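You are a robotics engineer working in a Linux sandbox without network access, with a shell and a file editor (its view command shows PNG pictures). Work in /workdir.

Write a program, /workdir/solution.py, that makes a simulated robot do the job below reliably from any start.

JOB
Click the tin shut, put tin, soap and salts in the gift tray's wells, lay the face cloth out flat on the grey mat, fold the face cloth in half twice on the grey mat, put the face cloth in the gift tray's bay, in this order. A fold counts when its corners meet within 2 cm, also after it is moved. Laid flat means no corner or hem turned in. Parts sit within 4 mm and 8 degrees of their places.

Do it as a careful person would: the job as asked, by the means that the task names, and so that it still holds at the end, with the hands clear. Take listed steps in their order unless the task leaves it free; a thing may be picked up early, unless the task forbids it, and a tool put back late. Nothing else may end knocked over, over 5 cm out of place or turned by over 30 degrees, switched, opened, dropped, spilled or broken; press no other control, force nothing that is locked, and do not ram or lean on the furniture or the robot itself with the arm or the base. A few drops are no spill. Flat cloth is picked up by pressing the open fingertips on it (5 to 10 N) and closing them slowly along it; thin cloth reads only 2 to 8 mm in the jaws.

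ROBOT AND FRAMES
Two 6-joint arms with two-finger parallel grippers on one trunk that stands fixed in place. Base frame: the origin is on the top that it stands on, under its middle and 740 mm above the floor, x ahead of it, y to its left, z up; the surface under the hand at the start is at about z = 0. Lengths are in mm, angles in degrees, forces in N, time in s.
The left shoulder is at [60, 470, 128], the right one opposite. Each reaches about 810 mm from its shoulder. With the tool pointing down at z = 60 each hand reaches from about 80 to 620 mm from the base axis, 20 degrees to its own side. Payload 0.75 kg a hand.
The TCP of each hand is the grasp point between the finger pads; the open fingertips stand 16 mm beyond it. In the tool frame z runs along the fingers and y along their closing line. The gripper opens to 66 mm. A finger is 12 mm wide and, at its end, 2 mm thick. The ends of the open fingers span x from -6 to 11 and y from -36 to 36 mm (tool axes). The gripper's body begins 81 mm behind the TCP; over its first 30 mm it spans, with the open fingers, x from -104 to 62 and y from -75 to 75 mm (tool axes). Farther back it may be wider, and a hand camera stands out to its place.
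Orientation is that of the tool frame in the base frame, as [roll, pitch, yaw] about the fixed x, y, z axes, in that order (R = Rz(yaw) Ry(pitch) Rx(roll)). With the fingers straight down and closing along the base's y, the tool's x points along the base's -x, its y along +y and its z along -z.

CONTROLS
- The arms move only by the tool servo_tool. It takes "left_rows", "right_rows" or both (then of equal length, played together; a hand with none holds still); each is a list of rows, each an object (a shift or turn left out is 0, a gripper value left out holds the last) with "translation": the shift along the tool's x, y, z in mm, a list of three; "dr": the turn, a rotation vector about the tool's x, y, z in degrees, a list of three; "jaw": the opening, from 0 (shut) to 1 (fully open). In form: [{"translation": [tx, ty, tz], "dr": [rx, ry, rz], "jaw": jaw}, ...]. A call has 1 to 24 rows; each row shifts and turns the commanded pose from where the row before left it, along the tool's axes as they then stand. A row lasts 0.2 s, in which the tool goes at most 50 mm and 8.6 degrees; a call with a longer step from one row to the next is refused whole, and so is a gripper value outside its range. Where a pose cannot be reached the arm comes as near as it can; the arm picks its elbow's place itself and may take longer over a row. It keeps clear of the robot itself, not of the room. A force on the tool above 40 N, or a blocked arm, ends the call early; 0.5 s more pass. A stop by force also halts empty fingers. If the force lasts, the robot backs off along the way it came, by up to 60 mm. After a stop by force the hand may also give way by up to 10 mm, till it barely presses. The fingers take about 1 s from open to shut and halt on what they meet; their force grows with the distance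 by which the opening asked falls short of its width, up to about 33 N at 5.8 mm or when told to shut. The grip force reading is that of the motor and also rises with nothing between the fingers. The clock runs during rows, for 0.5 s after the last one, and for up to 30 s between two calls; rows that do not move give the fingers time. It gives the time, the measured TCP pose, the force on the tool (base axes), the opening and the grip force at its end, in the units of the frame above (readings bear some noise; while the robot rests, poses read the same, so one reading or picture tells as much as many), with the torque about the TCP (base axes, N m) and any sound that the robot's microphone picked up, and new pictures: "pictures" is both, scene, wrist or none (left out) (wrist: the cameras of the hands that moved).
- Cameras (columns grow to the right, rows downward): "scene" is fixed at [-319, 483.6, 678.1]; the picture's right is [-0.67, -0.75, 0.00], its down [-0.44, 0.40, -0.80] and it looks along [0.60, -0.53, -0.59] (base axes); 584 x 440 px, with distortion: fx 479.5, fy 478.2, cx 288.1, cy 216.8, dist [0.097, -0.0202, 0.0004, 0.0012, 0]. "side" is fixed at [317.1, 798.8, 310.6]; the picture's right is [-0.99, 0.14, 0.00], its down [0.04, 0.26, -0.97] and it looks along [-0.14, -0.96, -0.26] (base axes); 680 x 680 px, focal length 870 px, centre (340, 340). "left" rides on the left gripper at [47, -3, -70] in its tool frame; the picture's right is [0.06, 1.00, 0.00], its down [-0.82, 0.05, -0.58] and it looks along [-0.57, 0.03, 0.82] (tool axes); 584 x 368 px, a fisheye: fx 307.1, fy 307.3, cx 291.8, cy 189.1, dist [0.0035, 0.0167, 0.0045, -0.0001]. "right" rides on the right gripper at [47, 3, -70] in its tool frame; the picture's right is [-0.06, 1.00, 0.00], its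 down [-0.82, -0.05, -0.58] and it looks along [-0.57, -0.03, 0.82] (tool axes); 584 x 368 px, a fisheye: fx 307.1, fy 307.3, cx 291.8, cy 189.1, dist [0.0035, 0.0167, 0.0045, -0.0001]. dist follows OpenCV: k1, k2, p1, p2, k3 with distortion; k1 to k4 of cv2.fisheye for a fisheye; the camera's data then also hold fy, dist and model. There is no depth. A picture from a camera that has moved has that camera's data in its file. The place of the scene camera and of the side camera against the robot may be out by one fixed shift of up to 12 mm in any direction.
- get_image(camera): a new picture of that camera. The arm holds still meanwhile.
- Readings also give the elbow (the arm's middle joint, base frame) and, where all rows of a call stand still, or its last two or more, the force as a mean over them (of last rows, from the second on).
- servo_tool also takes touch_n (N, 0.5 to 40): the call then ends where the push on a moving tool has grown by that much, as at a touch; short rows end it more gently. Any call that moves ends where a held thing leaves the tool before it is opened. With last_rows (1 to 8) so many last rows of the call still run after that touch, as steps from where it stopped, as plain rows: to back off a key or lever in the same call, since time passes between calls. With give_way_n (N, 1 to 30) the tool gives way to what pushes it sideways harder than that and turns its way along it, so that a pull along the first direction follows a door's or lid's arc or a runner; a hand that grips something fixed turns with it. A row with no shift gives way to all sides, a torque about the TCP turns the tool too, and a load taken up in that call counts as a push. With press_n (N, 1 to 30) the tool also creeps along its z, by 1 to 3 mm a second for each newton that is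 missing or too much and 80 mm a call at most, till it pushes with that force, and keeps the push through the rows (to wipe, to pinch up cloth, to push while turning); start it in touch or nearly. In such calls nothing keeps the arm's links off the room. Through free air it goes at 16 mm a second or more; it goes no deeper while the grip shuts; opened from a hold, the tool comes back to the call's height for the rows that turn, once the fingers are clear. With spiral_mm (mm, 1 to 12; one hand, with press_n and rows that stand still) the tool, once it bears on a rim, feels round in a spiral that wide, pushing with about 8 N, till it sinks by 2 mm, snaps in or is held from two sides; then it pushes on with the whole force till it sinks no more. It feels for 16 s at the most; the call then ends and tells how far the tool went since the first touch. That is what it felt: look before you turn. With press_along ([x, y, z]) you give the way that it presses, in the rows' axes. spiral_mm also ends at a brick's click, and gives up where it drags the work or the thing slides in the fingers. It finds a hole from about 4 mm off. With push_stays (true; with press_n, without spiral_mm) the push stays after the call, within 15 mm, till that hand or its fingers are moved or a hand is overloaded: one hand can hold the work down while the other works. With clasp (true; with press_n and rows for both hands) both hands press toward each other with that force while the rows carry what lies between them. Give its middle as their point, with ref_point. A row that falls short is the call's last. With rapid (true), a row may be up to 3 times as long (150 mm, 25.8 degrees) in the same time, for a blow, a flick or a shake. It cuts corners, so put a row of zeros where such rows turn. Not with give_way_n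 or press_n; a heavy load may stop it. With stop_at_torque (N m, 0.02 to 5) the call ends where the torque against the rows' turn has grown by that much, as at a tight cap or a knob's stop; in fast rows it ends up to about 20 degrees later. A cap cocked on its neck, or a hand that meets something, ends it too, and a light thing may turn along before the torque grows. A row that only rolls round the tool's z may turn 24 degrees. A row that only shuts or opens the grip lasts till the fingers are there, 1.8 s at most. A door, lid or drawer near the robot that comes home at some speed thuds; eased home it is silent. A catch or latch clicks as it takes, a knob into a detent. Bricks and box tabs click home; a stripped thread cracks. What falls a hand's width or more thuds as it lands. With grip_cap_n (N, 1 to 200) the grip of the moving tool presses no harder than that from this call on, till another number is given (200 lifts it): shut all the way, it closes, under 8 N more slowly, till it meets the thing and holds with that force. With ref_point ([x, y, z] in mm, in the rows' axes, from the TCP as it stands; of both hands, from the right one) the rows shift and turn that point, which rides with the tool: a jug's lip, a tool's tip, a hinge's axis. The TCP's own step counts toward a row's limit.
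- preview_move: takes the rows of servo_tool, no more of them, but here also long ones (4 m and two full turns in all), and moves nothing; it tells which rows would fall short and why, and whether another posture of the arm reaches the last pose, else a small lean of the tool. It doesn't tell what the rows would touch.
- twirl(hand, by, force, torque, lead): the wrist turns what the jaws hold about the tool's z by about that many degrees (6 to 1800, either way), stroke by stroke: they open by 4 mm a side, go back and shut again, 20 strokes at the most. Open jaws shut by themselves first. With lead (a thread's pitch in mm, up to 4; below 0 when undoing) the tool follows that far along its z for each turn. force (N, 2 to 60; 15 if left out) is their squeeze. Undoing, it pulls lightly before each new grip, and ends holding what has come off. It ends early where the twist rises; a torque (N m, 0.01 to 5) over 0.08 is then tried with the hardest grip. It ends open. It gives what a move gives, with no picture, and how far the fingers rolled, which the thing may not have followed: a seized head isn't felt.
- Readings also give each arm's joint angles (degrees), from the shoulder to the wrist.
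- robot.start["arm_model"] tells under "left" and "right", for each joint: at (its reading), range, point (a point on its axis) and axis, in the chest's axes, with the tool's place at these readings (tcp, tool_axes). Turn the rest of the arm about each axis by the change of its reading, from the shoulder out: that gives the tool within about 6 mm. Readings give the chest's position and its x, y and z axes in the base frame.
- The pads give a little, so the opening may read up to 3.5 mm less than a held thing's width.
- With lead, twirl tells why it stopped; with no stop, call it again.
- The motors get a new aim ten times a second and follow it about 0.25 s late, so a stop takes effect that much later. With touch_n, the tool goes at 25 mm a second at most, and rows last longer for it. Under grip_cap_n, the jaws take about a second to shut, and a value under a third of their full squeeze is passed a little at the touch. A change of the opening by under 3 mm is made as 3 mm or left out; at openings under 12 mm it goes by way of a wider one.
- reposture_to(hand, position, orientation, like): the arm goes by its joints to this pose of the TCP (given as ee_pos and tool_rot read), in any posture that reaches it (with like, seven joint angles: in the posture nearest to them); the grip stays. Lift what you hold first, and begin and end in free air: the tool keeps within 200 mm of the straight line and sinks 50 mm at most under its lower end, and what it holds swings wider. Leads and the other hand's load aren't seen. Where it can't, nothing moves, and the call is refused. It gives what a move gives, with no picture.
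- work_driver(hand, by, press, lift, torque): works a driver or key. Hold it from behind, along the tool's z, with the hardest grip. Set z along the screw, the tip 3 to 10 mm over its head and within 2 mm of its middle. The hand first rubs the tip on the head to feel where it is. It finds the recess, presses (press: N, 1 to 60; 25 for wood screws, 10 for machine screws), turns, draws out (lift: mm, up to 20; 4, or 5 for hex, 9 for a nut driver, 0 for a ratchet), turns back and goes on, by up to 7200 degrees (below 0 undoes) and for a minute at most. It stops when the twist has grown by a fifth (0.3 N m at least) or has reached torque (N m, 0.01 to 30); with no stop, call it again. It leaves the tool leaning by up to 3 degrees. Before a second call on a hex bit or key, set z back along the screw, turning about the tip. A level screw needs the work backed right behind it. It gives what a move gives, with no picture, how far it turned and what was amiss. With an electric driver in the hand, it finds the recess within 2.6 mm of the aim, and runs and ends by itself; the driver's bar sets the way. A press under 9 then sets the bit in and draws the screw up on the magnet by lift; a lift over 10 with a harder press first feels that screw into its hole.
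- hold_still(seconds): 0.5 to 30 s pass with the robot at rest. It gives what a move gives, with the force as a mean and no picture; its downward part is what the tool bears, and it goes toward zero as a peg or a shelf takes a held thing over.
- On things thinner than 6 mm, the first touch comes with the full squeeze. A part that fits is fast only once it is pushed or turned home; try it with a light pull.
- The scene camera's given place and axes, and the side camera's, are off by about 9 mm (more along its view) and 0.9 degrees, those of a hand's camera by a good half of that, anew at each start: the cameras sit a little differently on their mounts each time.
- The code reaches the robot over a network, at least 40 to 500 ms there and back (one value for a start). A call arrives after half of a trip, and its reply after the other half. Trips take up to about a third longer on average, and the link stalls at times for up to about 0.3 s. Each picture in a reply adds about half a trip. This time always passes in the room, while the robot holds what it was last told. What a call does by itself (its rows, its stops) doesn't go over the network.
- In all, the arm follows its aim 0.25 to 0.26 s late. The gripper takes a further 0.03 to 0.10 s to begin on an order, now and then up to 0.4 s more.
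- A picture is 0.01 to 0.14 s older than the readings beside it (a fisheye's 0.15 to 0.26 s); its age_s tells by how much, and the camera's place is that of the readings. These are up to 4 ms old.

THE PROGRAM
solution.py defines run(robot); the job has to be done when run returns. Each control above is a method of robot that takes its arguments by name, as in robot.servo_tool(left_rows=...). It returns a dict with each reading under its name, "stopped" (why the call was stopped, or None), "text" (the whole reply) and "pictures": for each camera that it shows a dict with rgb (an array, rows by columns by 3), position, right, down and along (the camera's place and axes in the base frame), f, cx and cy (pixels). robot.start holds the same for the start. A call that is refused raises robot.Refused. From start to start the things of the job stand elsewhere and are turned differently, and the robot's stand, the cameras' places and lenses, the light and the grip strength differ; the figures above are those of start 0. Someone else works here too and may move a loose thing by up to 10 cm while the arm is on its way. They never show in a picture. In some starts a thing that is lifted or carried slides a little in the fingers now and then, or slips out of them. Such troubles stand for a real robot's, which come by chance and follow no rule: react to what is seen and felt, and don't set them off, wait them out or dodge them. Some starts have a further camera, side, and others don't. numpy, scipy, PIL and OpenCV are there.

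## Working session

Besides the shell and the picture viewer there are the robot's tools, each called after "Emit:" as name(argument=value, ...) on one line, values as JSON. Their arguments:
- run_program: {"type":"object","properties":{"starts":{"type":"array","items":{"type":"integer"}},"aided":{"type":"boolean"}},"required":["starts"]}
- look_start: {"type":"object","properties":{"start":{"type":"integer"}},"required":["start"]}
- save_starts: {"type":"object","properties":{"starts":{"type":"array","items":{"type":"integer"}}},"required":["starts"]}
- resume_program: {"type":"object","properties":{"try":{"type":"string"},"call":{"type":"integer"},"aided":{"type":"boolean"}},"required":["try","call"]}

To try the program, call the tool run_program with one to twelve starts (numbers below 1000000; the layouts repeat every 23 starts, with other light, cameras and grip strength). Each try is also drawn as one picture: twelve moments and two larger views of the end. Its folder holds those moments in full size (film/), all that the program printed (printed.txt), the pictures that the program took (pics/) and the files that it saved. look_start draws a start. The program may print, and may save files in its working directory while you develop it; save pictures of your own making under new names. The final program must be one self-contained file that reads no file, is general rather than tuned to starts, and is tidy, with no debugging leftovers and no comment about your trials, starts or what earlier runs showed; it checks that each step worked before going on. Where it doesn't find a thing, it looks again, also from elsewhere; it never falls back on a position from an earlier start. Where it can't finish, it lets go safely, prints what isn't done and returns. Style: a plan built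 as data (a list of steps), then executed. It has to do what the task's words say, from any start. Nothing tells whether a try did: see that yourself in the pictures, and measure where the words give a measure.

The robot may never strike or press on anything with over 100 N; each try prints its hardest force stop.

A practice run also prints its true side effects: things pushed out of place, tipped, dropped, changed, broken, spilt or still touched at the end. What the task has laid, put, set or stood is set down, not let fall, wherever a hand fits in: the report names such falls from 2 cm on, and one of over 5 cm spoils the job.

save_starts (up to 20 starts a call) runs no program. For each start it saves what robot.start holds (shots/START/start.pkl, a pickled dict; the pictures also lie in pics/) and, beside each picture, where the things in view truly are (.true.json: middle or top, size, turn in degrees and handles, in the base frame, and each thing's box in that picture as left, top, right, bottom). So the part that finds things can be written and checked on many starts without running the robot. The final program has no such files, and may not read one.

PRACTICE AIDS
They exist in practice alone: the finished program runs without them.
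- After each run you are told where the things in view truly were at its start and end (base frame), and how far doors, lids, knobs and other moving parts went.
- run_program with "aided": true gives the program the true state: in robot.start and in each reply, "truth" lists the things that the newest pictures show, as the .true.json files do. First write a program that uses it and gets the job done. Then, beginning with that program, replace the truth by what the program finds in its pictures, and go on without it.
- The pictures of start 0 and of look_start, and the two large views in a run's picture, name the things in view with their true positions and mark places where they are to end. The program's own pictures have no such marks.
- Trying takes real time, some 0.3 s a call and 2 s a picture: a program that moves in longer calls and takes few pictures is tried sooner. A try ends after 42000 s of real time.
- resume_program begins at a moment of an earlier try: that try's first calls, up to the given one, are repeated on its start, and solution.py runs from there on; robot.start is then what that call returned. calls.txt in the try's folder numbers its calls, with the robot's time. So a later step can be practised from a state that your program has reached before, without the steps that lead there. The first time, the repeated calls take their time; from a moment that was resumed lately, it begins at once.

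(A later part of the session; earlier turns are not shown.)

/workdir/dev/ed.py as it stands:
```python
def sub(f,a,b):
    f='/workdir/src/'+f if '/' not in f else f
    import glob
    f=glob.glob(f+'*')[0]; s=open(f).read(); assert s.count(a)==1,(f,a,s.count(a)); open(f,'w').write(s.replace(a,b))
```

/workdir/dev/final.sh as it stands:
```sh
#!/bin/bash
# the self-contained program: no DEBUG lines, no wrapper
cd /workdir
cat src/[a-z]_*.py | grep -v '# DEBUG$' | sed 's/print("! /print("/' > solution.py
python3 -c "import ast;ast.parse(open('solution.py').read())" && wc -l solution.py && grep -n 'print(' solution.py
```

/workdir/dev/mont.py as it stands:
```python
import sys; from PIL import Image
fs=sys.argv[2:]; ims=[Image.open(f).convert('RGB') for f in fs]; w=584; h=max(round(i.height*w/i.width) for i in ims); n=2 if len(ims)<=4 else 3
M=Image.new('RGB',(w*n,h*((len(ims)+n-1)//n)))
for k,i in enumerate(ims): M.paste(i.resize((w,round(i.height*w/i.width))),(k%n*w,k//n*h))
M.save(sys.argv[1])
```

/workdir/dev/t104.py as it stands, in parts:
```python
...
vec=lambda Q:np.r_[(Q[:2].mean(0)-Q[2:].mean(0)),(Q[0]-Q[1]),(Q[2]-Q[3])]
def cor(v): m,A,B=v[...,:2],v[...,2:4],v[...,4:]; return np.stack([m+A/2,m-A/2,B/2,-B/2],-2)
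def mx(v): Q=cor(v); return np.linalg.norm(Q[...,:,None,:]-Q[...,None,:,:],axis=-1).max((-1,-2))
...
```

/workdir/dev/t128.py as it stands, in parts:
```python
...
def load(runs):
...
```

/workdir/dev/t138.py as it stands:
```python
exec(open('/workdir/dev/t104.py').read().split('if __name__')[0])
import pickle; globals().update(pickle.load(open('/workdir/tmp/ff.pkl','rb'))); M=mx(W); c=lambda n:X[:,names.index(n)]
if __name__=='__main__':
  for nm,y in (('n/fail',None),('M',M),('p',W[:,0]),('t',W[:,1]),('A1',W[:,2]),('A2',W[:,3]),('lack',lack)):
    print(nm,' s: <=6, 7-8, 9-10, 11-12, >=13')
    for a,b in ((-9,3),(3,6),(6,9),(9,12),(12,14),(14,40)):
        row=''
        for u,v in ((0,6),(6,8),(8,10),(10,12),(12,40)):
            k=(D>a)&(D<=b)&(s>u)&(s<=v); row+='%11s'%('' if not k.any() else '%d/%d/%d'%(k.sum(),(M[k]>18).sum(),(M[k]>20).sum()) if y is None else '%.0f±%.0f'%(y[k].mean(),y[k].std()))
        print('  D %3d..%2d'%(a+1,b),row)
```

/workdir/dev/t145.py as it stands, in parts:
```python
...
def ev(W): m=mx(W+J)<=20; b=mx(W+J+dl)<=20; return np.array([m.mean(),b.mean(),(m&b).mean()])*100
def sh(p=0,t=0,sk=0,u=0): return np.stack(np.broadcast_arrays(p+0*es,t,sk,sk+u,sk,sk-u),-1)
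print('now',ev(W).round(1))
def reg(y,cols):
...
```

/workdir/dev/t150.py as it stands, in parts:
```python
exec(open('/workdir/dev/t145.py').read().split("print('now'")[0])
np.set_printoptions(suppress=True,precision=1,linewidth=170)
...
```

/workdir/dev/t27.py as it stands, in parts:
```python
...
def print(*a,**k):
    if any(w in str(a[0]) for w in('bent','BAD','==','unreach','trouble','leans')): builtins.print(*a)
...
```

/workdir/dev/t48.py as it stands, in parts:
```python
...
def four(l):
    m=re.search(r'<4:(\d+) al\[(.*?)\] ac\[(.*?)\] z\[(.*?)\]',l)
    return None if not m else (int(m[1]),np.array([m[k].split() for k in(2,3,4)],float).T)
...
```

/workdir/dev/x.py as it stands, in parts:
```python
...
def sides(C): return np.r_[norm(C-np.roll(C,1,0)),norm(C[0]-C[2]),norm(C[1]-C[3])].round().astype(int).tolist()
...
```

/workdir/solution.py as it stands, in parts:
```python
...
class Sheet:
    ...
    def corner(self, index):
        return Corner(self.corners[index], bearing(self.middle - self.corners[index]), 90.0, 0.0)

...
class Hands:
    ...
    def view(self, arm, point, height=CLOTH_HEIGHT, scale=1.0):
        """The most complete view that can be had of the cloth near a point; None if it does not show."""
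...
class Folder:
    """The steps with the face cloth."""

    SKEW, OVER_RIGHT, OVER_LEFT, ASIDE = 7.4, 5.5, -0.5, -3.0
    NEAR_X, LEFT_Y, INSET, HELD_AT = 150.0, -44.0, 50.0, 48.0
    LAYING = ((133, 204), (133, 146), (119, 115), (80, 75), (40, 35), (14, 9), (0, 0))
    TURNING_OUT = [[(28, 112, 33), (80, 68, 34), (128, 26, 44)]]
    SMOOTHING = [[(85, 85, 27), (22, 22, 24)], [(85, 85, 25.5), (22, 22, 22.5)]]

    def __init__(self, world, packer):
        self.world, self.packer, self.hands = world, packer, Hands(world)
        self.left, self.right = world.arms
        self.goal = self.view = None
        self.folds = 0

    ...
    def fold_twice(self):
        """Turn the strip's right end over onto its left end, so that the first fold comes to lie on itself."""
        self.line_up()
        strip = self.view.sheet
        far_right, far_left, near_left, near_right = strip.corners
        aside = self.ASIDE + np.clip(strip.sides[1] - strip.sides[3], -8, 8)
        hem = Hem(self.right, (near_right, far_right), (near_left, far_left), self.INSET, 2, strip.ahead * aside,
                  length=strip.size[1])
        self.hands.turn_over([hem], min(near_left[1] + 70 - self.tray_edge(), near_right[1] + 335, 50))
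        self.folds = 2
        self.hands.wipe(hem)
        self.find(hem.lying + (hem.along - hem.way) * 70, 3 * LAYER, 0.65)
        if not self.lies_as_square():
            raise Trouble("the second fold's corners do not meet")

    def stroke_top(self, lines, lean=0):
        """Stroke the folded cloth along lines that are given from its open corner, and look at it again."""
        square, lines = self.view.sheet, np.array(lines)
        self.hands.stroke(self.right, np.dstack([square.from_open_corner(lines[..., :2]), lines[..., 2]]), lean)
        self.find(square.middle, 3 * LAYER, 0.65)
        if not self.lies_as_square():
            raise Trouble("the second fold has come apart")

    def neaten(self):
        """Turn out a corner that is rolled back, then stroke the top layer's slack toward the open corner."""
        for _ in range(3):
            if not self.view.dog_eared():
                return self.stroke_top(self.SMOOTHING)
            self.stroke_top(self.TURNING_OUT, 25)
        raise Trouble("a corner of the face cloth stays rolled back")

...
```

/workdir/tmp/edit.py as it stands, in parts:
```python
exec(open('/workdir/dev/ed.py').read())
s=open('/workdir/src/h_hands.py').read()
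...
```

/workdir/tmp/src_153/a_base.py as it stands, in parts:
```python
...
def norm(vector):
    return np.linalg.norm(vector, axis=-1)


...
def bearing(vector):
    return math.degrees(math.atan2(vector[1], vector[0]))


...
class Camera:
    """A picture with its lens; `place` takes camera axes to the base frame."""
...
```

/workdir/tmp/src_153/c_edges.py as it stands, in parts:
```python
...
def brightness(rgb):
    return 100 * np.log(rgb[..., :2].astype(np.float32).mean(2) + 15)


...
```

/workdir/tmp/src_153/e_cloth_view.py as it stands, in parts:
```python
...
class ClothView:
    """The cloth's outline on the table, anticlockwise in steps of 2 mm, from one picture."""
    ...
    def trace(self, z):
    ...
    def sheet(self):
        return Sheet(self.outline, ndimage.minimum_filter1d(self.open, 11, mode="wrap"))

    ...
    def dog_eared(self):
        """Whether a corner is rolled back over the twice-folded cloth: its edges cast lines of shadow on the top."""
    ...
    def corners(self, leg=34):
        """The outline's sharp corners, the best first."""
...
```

```bash
cd /workdir && cat dev/t132.py | cut -c1-420 | head -30; sed -n 1,8p dev/t126.py | cut -c1-300; python3 dev/mont.py tmp/m1.png runs/153_start817/pics/{174,175,176,177,178,179,180,181}_right.png 2>&1 | tail -1; ls runs/153_start817/pics | grep png | tail -22 | tr '\n' ' '; ls runs/153_start823/pics | grep png | tail -22 | tr '\n' ' '; cat runs/153_start817/pics/181_right.json
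```

```text
import sys; sys.argv=['', '71,74,76,81,83,84,94,96,104,126,127,140']
s=open('/workdir/dev/t129.py').read().replace("127:(-3.4,36)}","127:(-3.4,36),140:(-3.0,38.5)}")
exec(s.split('for k,nm in')[0])
rows=[]
for o in R:
    L=open(glob.glob('/workdir/runs/%03d_start%d'%(o['run'],o['start']))[0]+'/trace.txt').read().split('\n')
    w=[i for i,l in enumerate(L) if l.startswith('!  wiped')][0]; pl=[i for i in range(w) if L[i].startswith('!  plan')][-1]
    n=nums(L[pl-1]); C=n[:12].reshape(4,3); way=n[12:14]; al=np.array([way[1],-way[0]])
    tk=[i for i in range(pl,w) if L[i].startswith('!  took')][0]; ta=[l for l in L[pl:w] if l.startswith('!  taut')][0]
    hand=nums(ta)[:3]; G=hand[:2]+way*o['draw']; B=np.array([way,al]).T
    r=(C[:,:2]-G)@B; ax=C[3,:2]-C[0,:2]; ang=np.degrees(np.arctan2(ax@al,ax@way))
    calls=[l for l in L[pl:tk] if re.match(r'#\d+ t[\d.]+ w\d+ R',l)]; ts=[float(re.search(r't([\d.]+)',l)[1]) for l in calls]; pz=[nums(l.split('R')[1])[:6] for l in calls]
    K1=(nums(L[tk-1])[:12].reshape(4,3)[:,:2]-C[:,:2])@B
    o['g']=dict(c0w=r[0,0],c0a=r[0,1],c1w=r[1,0],c1a=r[1,1],ang=ang,hx=G[0],hy=G[1],dur=ts[-1]-ts[-2],dz=pz[-1][2]-pz[-2][2],fz=pz[-1][5],wayx=way[0]*57,z1=C[1,2]); o['K1']=K1
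names+=list(R[0]['g']); X=np.c_[X,[[*o['g'].values()] for o in R]]; c=lambda n:X[:,names.index(n)]; y=c('lack'); low=y<=45
for n in names: print('%7s mean %7.1f sd %5.1f  low %7.1f  d/sd %5.2f'%(n,c(n)[~low].mean(),c(n)[~low].std(),c(n)[low].mean(),(c(n)[low].mean()-c(n)[~low].mean())/c(n).std()))
K1=np.array([o['K1'] for o in R]); print(K1[~low].mean(0).ravel(),K1[~low].std(0).ravel()); print(K1[low].mean(0).ravel(),K1[low].std(0).ravel())
for o in sorted(R,key=lambda o:o['lack'])[:30]: print(o['run'],o['start'],o['mx'],o['lack'],o['gap'],f([*o['g'].values()]),'|',f(o['K1']),'| z',f(o['K'][:2,2]))
import glob,pickle,sys,re
src=''.join(open(f).read() for f in sorted(glob.glob('/workdir/src/[a-y]_*.py')))
exec('\n'.join(l for l in src.split('\n') if not l.endswith('# DEBUG'))); exec(open('/workdir/dev/snap.py').read())
np.set_printoptions(suppress=True,linewidth=200,precision=0)
class R: pass
seen=set()
for f in sorted(glob.glob('/workdir/runs/*/snap_10.pkl'))[::-1]:
    run,s=map(int,re.findall(r'(\d+)_start(\d+)',f)[0])
FileNotFoundError: [Errno 2] No such file or directory: 'runs/153_start817/pics/175_right.png'
154_right.png 158_left.png 158_right.png 164_left.png 164_right.png 171_right.png 172_right.png 174_right.png 181_right.png 190_right.png 191_right.png 193_right.png 195_right.png 208_right.png 209_right.png 215_left.png 219_right.png 220_right.png 222_right.png 223_right.png 241_left.png 242_left.png 124_right.png 135_right.png 136_right.png 140_left.png 140_right.png 146_left.png 146_right.png 153_right.png 154_right.png 163_right.png 164_right.png 167_right.png 172_right.png 181_right.png 182_right.png 195_right.png 197_right.png 203_left.png 207_right.png 208_right.png 227_left.png 228_left.png {"position": [247.0, -212.3, 191.6], "right": [-0.1043, -0.9942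, 0.027], "down": [-0.79, 0.0994, 0.605], "along": [-0.6042, 0.0418, -0.7957], "f": 307.1, "cx": 291.8, "cy": 189.1, "fy": 307.3, "dist": [0.0035, 0.0167, 0.0045, -0.0001], "model": "fisheye", "age_s": 0.183}
```

```bash
cd /workdir && python3 dev/mont.py tmp/m1.png runs/153_start817/pics/{171,174,181}_right.png runs/153_start823/pics/{163,167,172}_right.png runs/153_start816/pics/{152,156,162}_right.png 2>&1 | tail -1;  ls runs/153_start816/pics | grep png | tail -20 | tr '\n' ' '; cat dev/t129.py | cut -c1-420 | head -24
```

```text
140_left.png 140_right.png 145_left.png 145_right.png 152_right.png 154_right.png 156_right.png 162_right.png 171_right.png 172_right.png 185_right.png 186_right.png 193_left.png 196_right.png 197_right.png 204_left.png 208_right.png 209_right.png 228_left.png 229_left.png exec(open('/workdir/dev/t128.py').read().split("if __name__=='__main__':\n    R=load")[0])
import subprocess
K={71:(-1.4,37),74:(-1.6,41),76:(-3.4,37),81:(-3.4,37),83:(-3.4,37),84:(-3.4,37),94:(-3.4,37),96:(-1.6,41),104:(-2.2,41),126:(-2.2,41),127:(-3.4,36)}
R=[o for o in load(list(map(int,sys.argv[1].split(',')))) if o['mx']<40]
def feats(o):
    s=o['strip']; P=o['P']; c=o['c']
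    return dict(misfit=min(s[4],12),near=s[2],far=s[0],wl=s[1],wr=s[3],lack=o['lack'],gap=o['gap'],draw=o['draw'],et=o['tilt'][2],ox=o['off'][0],oy=o['off'][1],oz=o['off'][2],c1x=c[0][0],c1y=c[0][1],c2x=c[1][0],c2y=c[1][1],flap=K[o['run']][1],aside=K[o['run']][0],S=P[1,0]-P[0,0],SL=P[2,0]-P[3,0])
F=[feats(o) for o in R]; names=list(F[0]); X=np.array([[x[n] for n in names] for x in F]); V=np.array([o['v'] for o in R]); print(len(X)); print(dict(zip(names,X.mean(0).round(1))))
def loo(cols,y):
    A=np.c_[np.ones(len(y)),X[:,cols]-X[:,cols].mean(0)]; H=A@np.linalg.pinv(A); b=np.linalg.pinv(A)@y
    return np.sqrt(np.mean(((y-A@b)/(1-np.diag(H)))**2)),b
for k,nm in enumerate('p t A_al A_ac B_al B_ac'.split()):
  for pool in (range(len(names)-2),range(len(names))):
    y=V[:,k]; cols=[]; best=y.std(); out='%s sd %.1f:'%(nm,best)
    while len(cols)<5:
        e,c=min((loo(cols+[c],y)[0],c) for c in pool if c not in cols)
        if e>best-0.03: break
        best=e; cols.append(c); out+=' %s(%.1f)'%(names[c],e)
    print(out,loo(cols,y)[1].round(2).tolist())
y=X[:,-2]; print('S',y.std(),loo([0,1],y),loo([0,1,2,3,4],y))
```

View /workdir/tmp/m1.png

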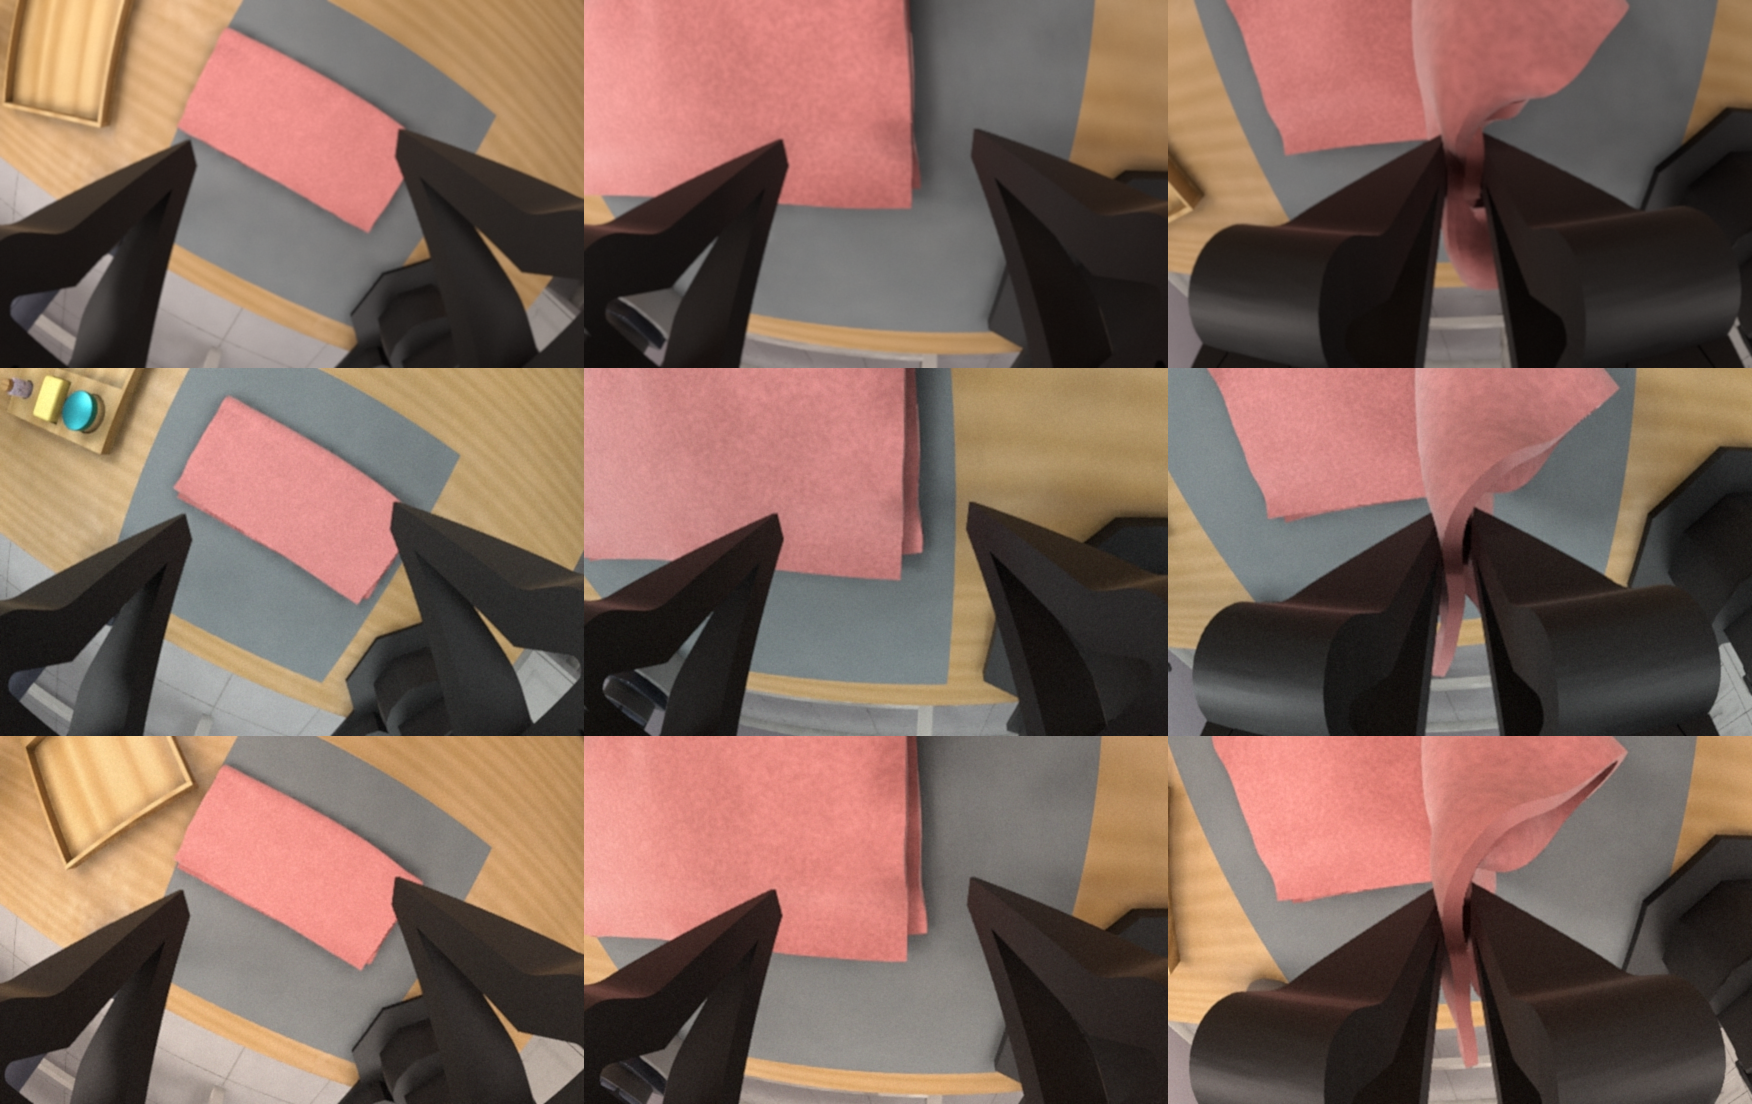

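```bash
cd /workdir && cat > dev/t151.py <<'E'
import glob,pickle,sys,re,json,os
src=''.join(open(f).read() for f in sorted(glob.glob('/workdir/src/[a-y]_*.py')))
exec('\n'.join(l for l in src.split('\n') if not l.endswith('# DEBUG')))
from PIL import Image
np.set_printoptions(suppress=True,linewidth=200,precision=0)
def cam(p): d=json.load(open(p[:-3]+'json')); d['rgb']=np.array(Image.open(p).convert('RGB')); return Camera(d)
def pair(a,b,h):
    c,s=cam(a),cam(b); darker=cv2.GaussianBlur(brightness(c.rgb)-brightness(s.rgb),(0,0),1.5)>30
    hid=ndimage.binary_dilation(ndimage.binary_opening(darker,iterations=2),iterations=4); s.rgb=np.where(hid[...,None],c.rgb,s.rgb); return ClothView(s,h)
for d in sorted(glob.glob('/workdir/runs/%s_*'%sys.argv[1])):
    P=sorted(glob.glob(d+'/pics/*_right.png'))[-18:]; n=lambda p:int(os.path.basename(p)[:3]); pos=lambda p:np.array(json.load(open(p[:-3]+'json'))['position'])
    prs=[(a,b) for a,b in zip(P,P[1:]) if n(b)-n(a)<=2 and norm(pos(a)-pos(b))<3 and pos(a)[2]>200]; out=[]
    for a,b in prs:
        v=pair(a,b,18)
        if v.area<3000: continue
        if v.area>30000 and v.area<50000: v=pair(a,b,9); out=['strip %s'%v.sheet.sides]
        elif v.area<30000: out.append('%d sq %s dg %.0f c %s'%(n(a),v.sheet.sides,bearing(v.sheet.diagonal),v.sheet.corners[2]))
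    print(d[-3:],out[0],'|',out[1],'|',out[-1])
E
time python3 dev/t151.py 153
```

```text
813 strip [281. 137. 280. 138.] | 205 sq [137. 133. 141. 136.] dg -48 c [149. -78.] | 231 sq [137. 135. 142. 137.] dg -48 c [ 196. -126.]
814 strip [291. 141. 288. 143.] | 171 sq [143. 138. 151. 143.] dg -47 c [150. -77.] | 197 sq [143. 139. 153. 142.] dg -48 c [ 199. -134.]
815 strip [293. 143. 289. 144.] | 187 sq [145. 143. 148. 143.] dg -48 c [148. -75.] | 213 sq [144. 144. 149. 142.] dg -49 c [ 197. -129.]
816 strip [284. 143. 288. 139.] | 171 sq [139. 141. 150. 138.] dg -50 c [129. -83.] | 208 sq [140. 140. 150. 139.] dg -51 c [ 164. -115.]
817 strip [291. 141. 282. 143.] | 190 sq [144. 150. 158. 144.] dg -46 c [149. -56.] | 222 sq [144. 150. 153. 145.] dg -46 c [ 214. -124.]
818 strip [287. 140. 283. 141.] | 179 sq [141. 139. 144. 138.] dg -47 c [152. -68.] | 209 sq [141. 141. 143. 140.] dg -47 c [ 193. -126.]
819 strip [292. 140. 284. 142.] | 214 sq [155. 135. 147. 138.] dg -46 c [166. -77.] | 236 sq [146. 135. 149. 137.] dg -45 c [166. -77.]
820 strip [287. 144. 288. 141.] | 197 sq [139. 139. 148. 135.] dg -49 c [153. -59.] | 226 sq [139. 140. 147. 136.] dg -49 c [ 203. -114.]
821 strip [286. 142. 281. 137.] | 212 sq [139. 139. 153. 137.] dg -52 c [153. -73.] | 237 sq [140. 139. 150. 138.] dg -53 c [ 189. -113.]
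822 strip [281. 142. 287. 140.] | 246 sq [138. 140. 148. 134.] dg -46 c [113. -84.] | 276 sq [142. 147. 150. 138.] dg -45 c [ 162. -117.]
823 strip [288. 136. 285. 144.] | 181 sq [139. 140. 144. 139.] dg -45 c [149. -93.] | 207 sq [139. 140. 143. 139.] dg -46 c [ 200. -145.]
824 strip [290. 138. 289. 143.] | 185 sq [141. 138. 149. 139.] dg -47 c [150. -86.] | 211 sq [142. 138. 149. 140.] dg -47 c [ 197. -136.]
real	0m7.765s
user	0m6.740s
sys	0m0.665s
```

```bash
cd /workdir && cat > dev/t152.py <<'E'
exec(open('/workdir/dev/t145.py').read().split("print('now'")[0])
np.set_printoptions(suppress=True,precision=2,linewidth=170)
X=X[k]; c=lambda n:X[:,names.index(n)]; dw=np.clip(c('wl')-c('wr'),-8,8); t=W[:,1]; hi=lack>=44; DL=DL[k]
def reg(y,cols):
    A=np.c_[np.ones(len(y)),np.array(cols).T]; b=np.linalg.lstsq(A,y,rcond=None)[0]; H=np.diag(A@np.linalg.pinv(A)); r=y-A@b
    return b,np.sqrt(np.diag(np.linalg.inv(A.T@A)))*r.std(),round(y.std(),2),round(np.sqrt(np.mean((r/(1-H))**2)),2)
print('dw',dw.mean(),dw.std(),np.percentile(dw,[2,10,50,90,98]))
print(reg(t,[dw])); print(reg(t[hi],[dw[hi]])); print(reg(t,[dw,np.clip(44-lack,0,7)])); print(reg(t[hi],[dw[hi],DL[hi]]), DL.mean(), DL.std())
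for a,b in ((-9,-5),(-5,-3),(-3,-1),(-1,1),(1,3),(3,9)): m=(dw>a)&(dw<=b); print(a,b,m.sum(),t[m].mean().round(1),t[m].std().round(1),(mx(W[m])>20).sum())
for g in (0,-.25,-.5,-.75): print(g,ev(W+sh(0,g*(dw-dw.mean()))))
g=c('gap'); print('gap',np.percentile(g,[0,5,25,50,75,90,95,100]))
for a,b in ((0,7),(7,8),(8,9),(9,10),(10,12),(12,30)):
    m=(g>a)&(g<=b)
    if m.any(): print(a,b,m.sum(),W[m].mean(0).round(1),W[m].std(0).round(1),(mx(W[m])>20).sum(),lack[m].mean().round(1))
print([(round(a,1),int(b),int(p),int(q)) for a,b,p,q in sorted(zip(g.tolist(),lack,W[:,0].round(),W[:,1].round()))[-24:]])
E
python3 dev/t152.py
```

```text
dw 0.953125 2.4744297796411603 [-4.46 -3.    1.    4.    5.  ]
(array([2.66, 0.36]), array([0.37, 0.14]), np.float64(4.0), np.float64(3.97))
(array([1.71, 0.54]), array([0.32, 0.12]), np.float64(3.11), np.float64(2.92))
(array([1.86, 0.46, 0.96]), array([0.36, 0.13, 0.17]), np.float64(4.0), np.float64(3.6))
(array([ 3.15,  0.61, -0.16]), array([0.91, 0.13, 0.09]), np.float64(3.11), np.float64(2.92)) 9.6328125 3.1570137535088043
-9 -5 3 3.8 6.6 3
-5 -3 11 1.2 3.7 3
-3 -1 19 0.9 4.4 1
-1 1 35 3.1 3.8 5
1 3 43 4.0 3.7 6
3 9 17 3.8 2.9 2
0 [83.29 74.88 71.38]
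-0.25 [83.15 74.89 71.41]
-0.5 [82.92 74.78 71.29]
-0.75 [82.52 74.5  71.01]
gap [ 6.    6.5   7.7   8.25  9.2  10.1  10.53 11.  ]
0 7 14 [ -5.    3.4 -13.3   6.8   6.8   9.1] [4.  4.3 4.9 5.3 2.9 3.5] 4 44.1
7 8 36 [ -1.9   2.7 -11.9   6.    5.7   7.5] [5.5 3.3 3.9 5.4 2.3 3.2] 5 48.3
8 9 42 [ -2.7   2.4 -11.3   5.3   6.2   8.8] [3.3 3.3 3.1 4.  2.1 2.9] 1 48.6
9 10 20 [ -4.3   3.3 -11.5   7.4   6.9   8.6] [4.9 5.4 4.7 5.8 1.7 3. ] 5 48.4
10 12 16 [ -2.4   4.7 -16.4   3.5   5.4   7.4] [4.7 4.2 2.9 3.  1.8 2.3] 5 46.6
[(9.4, 48, -2, 6), (9.5, 51, -3, 5), (9.5, 51, -6, 3), (9.7, 50, -10, -2), (9.8, 52, 13, 1), (9.9, 46, -12, -3), (10.0, 46, -6, 4), (10.0, 46, -5, 1), (10.1, 35, -5, 14), (10.1, 37, -7, 7), (10.1, 44, 2, 7), (10.1, 47, -6, 2), (10.1, 49, -3, 1), (10.1, 49, -2, 5), (10.2, 50, -2, 4), (10.3, 51, -3, 6), (10.4, 50, 12, -6), (10.6, 37, -6, 9), (10.6, 50, 3, 6), (10.8, 46, -5, 0), (10.8, 49, -1, 4), (10.9, 45, -7, 7), (11.0, 48, -5, 4), (11.0, 51, -3, 4)]
```

```bash
cd /workdir && cmp solution.py tmp/final_153.py && echo same; ls runs | tail -2
```

```text
same
153_start823
153_start824
```

```bash
cd /workdir && cat > dev/t153.py <<'E'
exec(open('/workdir/dev/t104.py').read().split('if __name__')[0])
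np.set_printoptions(suppress=True,precision=1,linewidth=170); out=[]
for r in (94,96,104,126,127,140):
    for d in sorted(glob.glob('/workdir/runs/%03d_*'%r)):
        T=[l[1:].strip() for l in open(d+'/trace.txt') if l.startswith('!')]
        li=[float(l.split()[1]) for l in T if l.startswith('lines')]; w=[four(l) for l in T if l.startswith('wiped') and four(l)]; s=[four(l) for l in T if l.startswith('stroked') and four(l)]
        ap=[l for l in T if l.startswith('apex')]; top=[re.findall(r'top(\d+)',l) for l in T if l.startswith('wiped')]
        if li and w and s:
            v=[vec(x[1][:,:2]) for x in [w[-1]]+s[:4]]; out.append((li[0],d[-12:],ap[-1].split("'")[1],top[-1],[int(round(cor(x)[0,1])) for x in v],[int(round(x[1])) for x in v],[int(round(mx(x))) for x in v]))
for o in sorted(out,reverse=True)[:22]: print(*o)
print([ (o[0],o[4][0]) for o in sorted(out,reverse=True)[22:] if o[4][0]>10])
E
python3 dev/t153.py; cat > dev/t154.py <<'E'
exec(open('/workdir/dev/t151.py').read().split("for d in sorted")[0].replace("exec('\\n'.join(l for l in src","src=src.replace('return np.percentile(lines[8:-8, 8:-8], 98) > 0.2','return np.percentile(lines[8:-8, 8:-8], 98)')\nexec('\\n'.join(l for l in src"))
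for d in sorted(glob.glob('/workdir/runs/141_*')+glob.glob('/workdir/runs/153_*')):
    P=sorted(glob.glob(d+'/pics/*_right.png'))[-14:]; n=lambda p:int(os.path.basename(p)[:3]); pos=lambda p:np.array(json.load(open(p[:-3]+'json'))['position'])
    prs=[(a,b) for a,b in zip(P,P[1:]) if n(b)-n(a)<=2 and norm(pos(a)-pos(b))<3 and pos(a)[2]>200]
    V=[pair(a,b,18) for a,b in prs]; print(d[-3:],['%.2f'%v.dog_eared() for v in V if 3000<v.area<30000],end=' ')
E
python3 dev/t154.py
```

```text
0.315 094_start703 39.5 ['53'] [15, 15, 14, 12] [10, 10, 10, 8] [21, 20, 19, 17]
0.252 127_start781 38.0 ['51'] [26, 25, 24, 22] [16, 16, 16, 14] [30, 30, 28, 26]
0.12 096_start626 35.1 ['38'] [18, 16, 15] [15, 14, 14] [24, 20, 19]
0.102 140_start796 39.6 ['42'] [11, 0, 0] [6, 1, 1] [28, 29, 28]
0.051 094_start607 47.3 ['38'] [4, 2, 2] [-1, -2, -2] [16, 15, 15]
0.05 140_start797 47.5 ['40'] [4, 4, 3] [-1, -2, -2] [14, 14, 13]
0.047 140_start800 49.0 ['39'] [0, -2, -3] [-2, -2, -4] [17, 17, 17]
0.047 104_start727 50.3 ['39'] [-6, -8, -10, -12, -12] [-5, -5, -6, -11, -12] [21, 20, 21, 22, 22]
0.046 127_start786 46.3 ['42'] [5, 4, 4] [4, 4, 4] [15, 16, 16]
0.046 096_start633 51.1 ['42'] [10, 7, 7] [8, 6, 6] [19, 16, 16]
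0.044 126_start770 45.7 ['41'] [7, 7, 7] [4, 4, 4] [15, 15, 15]
0.043 094_start604 48.4 ['42'] [4, 3, 2] [2, 2, 1] [16, 15, 14]
0.042 140_start799 49.3 ['41'] [2, 2, 2] [2, 2, 2] [17, 17, 17]
0.042 104_start732 48.6 ['41'] [10, 8, 5, -2, -3] [5, 4, 3, 0, -2] [14, 13, 12, 14, 15]
0.042 104_start724 49.3 ['41'] [6, 5, 5, 3, 3] [2, 2, 2, 1, 1] [13, 12, 12, 13, 12]
0.042 094_start706 48.6 ['40'] [5, 4, 3] [4, 4, 2] [13, 13, 12]
0.041 126_start766 51.3 ['42'] [7, 7, 7] [6, 6, 6] [15, 15, 15]
0.04 096_start624 48.6 ['41'] [6, 7, 6] [4, 5, 4] [12, 13, 12]
0.039 140_start792 43.7 ['42'] [7, 6, 4] [4, 4, 2] [12, 12, 12]
0.039 126_start769 47.8 ['39'] [0, -2, -2] [-2, -3, -4] [19, 18, 18]
0.039 094_start502 50.1 ['40'] [5, 4, 2] [0, -1, -2] [12, 11, 10]
0.038 127_start784 50.0 ['38'] [-3, -6, -6] [-2, -2, -2] [19, 19, 19]
[(0.038, 11), (0.034, 16), (0.033, 11)]
801 ['0.03', '0.03', '0.04'] 802 ['0.06', '0.06', '0.06'] 803 ['0.03', '0.03', '0.04', '0.03', '0.03', '0.03', '0.03'] 804 ['0.03', '0.03', '0.03'] 805 ['0.03', '0.03', '0.04', '0.04'] 806 ['0.03', '0.03', '0.03'] 807 ['0.03', '0.03', '0.03', '0.03'] 808 ['0.03', '0.03', '0.03', '0.04', '0.04'] 809 ['0.03', '0.03', '0.03', '0.03', '0.03', '0.03', '0.03'] 810 ['0.03', '0.03', '0.03'] 811 ['0.04', '0.04', '0.04'] 812 ['0.03', '0.03', '0.03', '0.03'] 813 ['0.03', '0.03', '0.03'] 814 ['0.04', '0.04', '0.04'] 815 ['0.03', '0.03', '0.03'] 816 ['0.03', '0.03', '0.03', '0.03'] 817 ['0.03', '0.03', '0.03', '0.03', '0.04'] 818 ['0.04', '0.03', '0.04'] 819 ['0.26', '0.14', '0.13'] 820 ['0.03', '0.03', '0.03', '0.04'] 821 ['0.03', '0.03', '0.03'] 822 ['0.04', '0.04', '0.03', '0.04'] 823 ['0.03', '0.03'] 824 ['0.05', '0.03', '0.03'] 
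```

```bash
cd /workdir && grep -n -i "stroke\|SMOOTH" dev/e37.py | cut -c1-250; grep -h "SMOOTHING" runs/104_start732/solution.py | cut -c1-250; grep -n "def from_open_corner" -A6 src/e_cloth_view.py; grep -n "dog_eared" src/*.py; for s in 724 725 726 727 728 729 730 731 732; do grep '^!  stroked' runs/104_start$s/trace.txt | sed 's/.*ac\[/ac[/; s/ z\[.*//' | tr '\n' ' '; echo; done
```

```text
    SMOOTHING = [[(85, 85, 27), (22, 22, 24)], [(85, 85, 25.5), (22, 22, 22.5)]]
                return self.stroke_top(self.SMOOTHING)
Folder.SMOOTHING=[[(85,85,27),(22,22,24)],[(85,85,25.5),(22,22,22.5)],[(100,40,25.5),(18,32,22.5)],[(45,95,25.5),(32,22,22.5)]]
63:    def from_open_corner(self, offsets):
64-        """Points at these distances ahead and to the right of the near left corner."""
65-        return self.corners[2] + np.asarray(offsets) @ unit(self.corners[[1, 3]] - self.corners[2])
66-
67-
68-class ClothView:
69-    """The cloth's outline on the table, anticlockwise in steps of 2 mm, from one picture."""
src/e_cloth_view.py:154:    def dog_eared(self):
src/i_folder.py:264:            if not self.view.dog_eared():
ac[ 4 -2  4 -6] ac[ 4 -2  4 -6] ac[ 2 -2  4 -6] ac[ 2 -2  4 -6] 
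ac[ 0  0  2 -2] ac[-1  0  2 -2] ac[ 0 -2  3 -1] ac[ 0 -2  3 -1] 
ac[ 2 -1  3 -4] ac[ 1 -1  3 -4] ac[ 0  0  4 -4] ac[ 0  0  4 -4] 
ac[-5  0  4  1] ac[-7  1  4  1] ac[-6 -5  5  6] ac[-6 -6  5  6] 
ac[ 2 -5  8 -4] ac[ 1 -5  8 -4] ac[-2 -4  9 -3] ac[-1 -4  9 -3] 
ac[ 3  4 -2 -5] ac[ 2  4 -2 -6] ac[ 2  4 -2 -5] ac[ 2  4 -2 -5] 
ac[  8  -1   4 -10] ac[  7  -1   4 -10] ac[ 4  1  5 -9] ac[ 4  1  5 -9] 
ac[-1 -3  9 -6] ac[-2 -3 10 -5] ac[-3 -3 10 -5] ac[-3 -3 10 -5] 
ac[ 6 -1  3 -7] ac[ 4  0  4 -6] ac[-1  1  5 -4] ac[-2  0  6 -4] 
```

```bash
cd /workdir && python3 - <<'E'
exec(open('/workdir/dev/ed.py').read())
sub('e_','''    def dog_eared(self):
        """Whether a corner is rolled back over the twice-folded cloth: its edges cast lines of shadow on the top."""''','''    def creases(self):
        """How dark the lines of shadow are that a ridge or a rolled corner casts on the twice-folded cloth."""''')
sub('e_',"return np.percentile(lines[8:-8, 8:-8], 98) > 0.2","return np.percentile(lines[8:-8, 8:-8], 98)")
sub('i_','''            if not self.view.dog_eared():
                return self.stroke_top(self.SMOOTHING)
''','''            creases = self.view.creases()
            if creases < self.ROLLED:
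                return self.stroke_top((self.EASING if creases > self.RIDGED else []) + self.SMOOTHING)
''')
sub('i_','''    SMOOTHING = ''','''    EASING = [[(90, 36, 25.5), (18, 30, 22.5)], [(90, 36, 24.5), (18, 30, 22)]]
    SMOOTHING = ''')
sub('i_','''    TURNING_OUT = ''','''    RIDGED, ROLLED = 0.08, 0.2
    TURNING_OUT = ''')
sub('i_','"""Turn out a corner that is rolled back, then stroke the top layer\'s slack toward the open corner."""','"""Turn out a corner that is rolled back, ease a ridge, and stroke the top\'s slack toward the open corner."""')
sub('i_',"aside = self.ASIDE + np.clip(strip.sides[1] - strip.sides[3], -8, 8)","aside = self.ASIDE + np.clip(strip.sides[1] - strip.sides[3], -6, 6) / 2")
sub('i_',"7.4, 5.5, -0.5, -3.0","7.4, 5.5, -0.5, -2.3")
E
dev/final.sh; awk 'length>120' solution.py | head; diff tmp/final_153.py solution.py; python3 -c "
exec(open('solution.py').read()); import numpy as np; print(np.array(Folder.EASING+Folder.SMOOTHING).shape)"; cp solution.py tmp/final_154.py; rm -rf tmp/src_154; cp -r src tmp/src_154
```

```text
2355 solution.py
2349:            print("could not " + steps[index].name + ":", trouble)
2353:                print("not done:", "; ".join(step.name for step in steps[index:]))
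1027,1028c1027,1028
<     def dog_eared(self):
<         """Whether a corner is rolled back over the twice-folded cloth: its edges cast lines of shadow on the top."""
---
>     def creases(self):
>         """How dark the lines of shadow are that a ridge or a rolled corner casts on the twice-folded cloth."""
1035c1035
<         return np.percentile(lines[8:-8, 8:-8], 98) > 0.2
---
>         return np.percentile(lines[8:-8, 8:-8], 98)
1972c1972
<     SKEW, OVER_RIGHT, OVER_LEFT, ASIDE = 7.4, 5.5, -0.5, -3.0
---
>     SKEW, OVER_RIGHT, OVER_LEFT, ASIDE = 7.4, 5.5, -0.5, -2.3
1974a1975
>     RIDGED, ROLLED = 0.08, 0.2
1975a1977
>     EASING = [[(90, 36, 25.5), (18, 30, 22.5)], [(90, 36, 24.5), (18, 30, 22)]]
2199c2201
<         aside = self.ASIDE + np.clip(strip.sides[1] - strip.sides[3], -8, 8)
---
>         aside = self.ASIDE + np.clip(strip.sides[1] - strip.sides[3], -6, 6) / 2
2218c2220
<         """Turn out a corner that is rolled back, then stroke the top layer's slack toward the open corner."""
---
>         """Turn out a corner that is rolled back, ease a ridge, and stroke the top's slack toward the open corner."""
2220,2221c2222,2224
<             if not self.view.dog_eared():
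<                 return self.stroke_top(self.SMOOTHING)
---
>             creases = self.view.creases()
>             if creases < self.ROLLED:
>                 return self.stroke_top((self.EASING if creases > self.RIDGED else []) + self.SMOOTHING)
(4, 2, 3)
```

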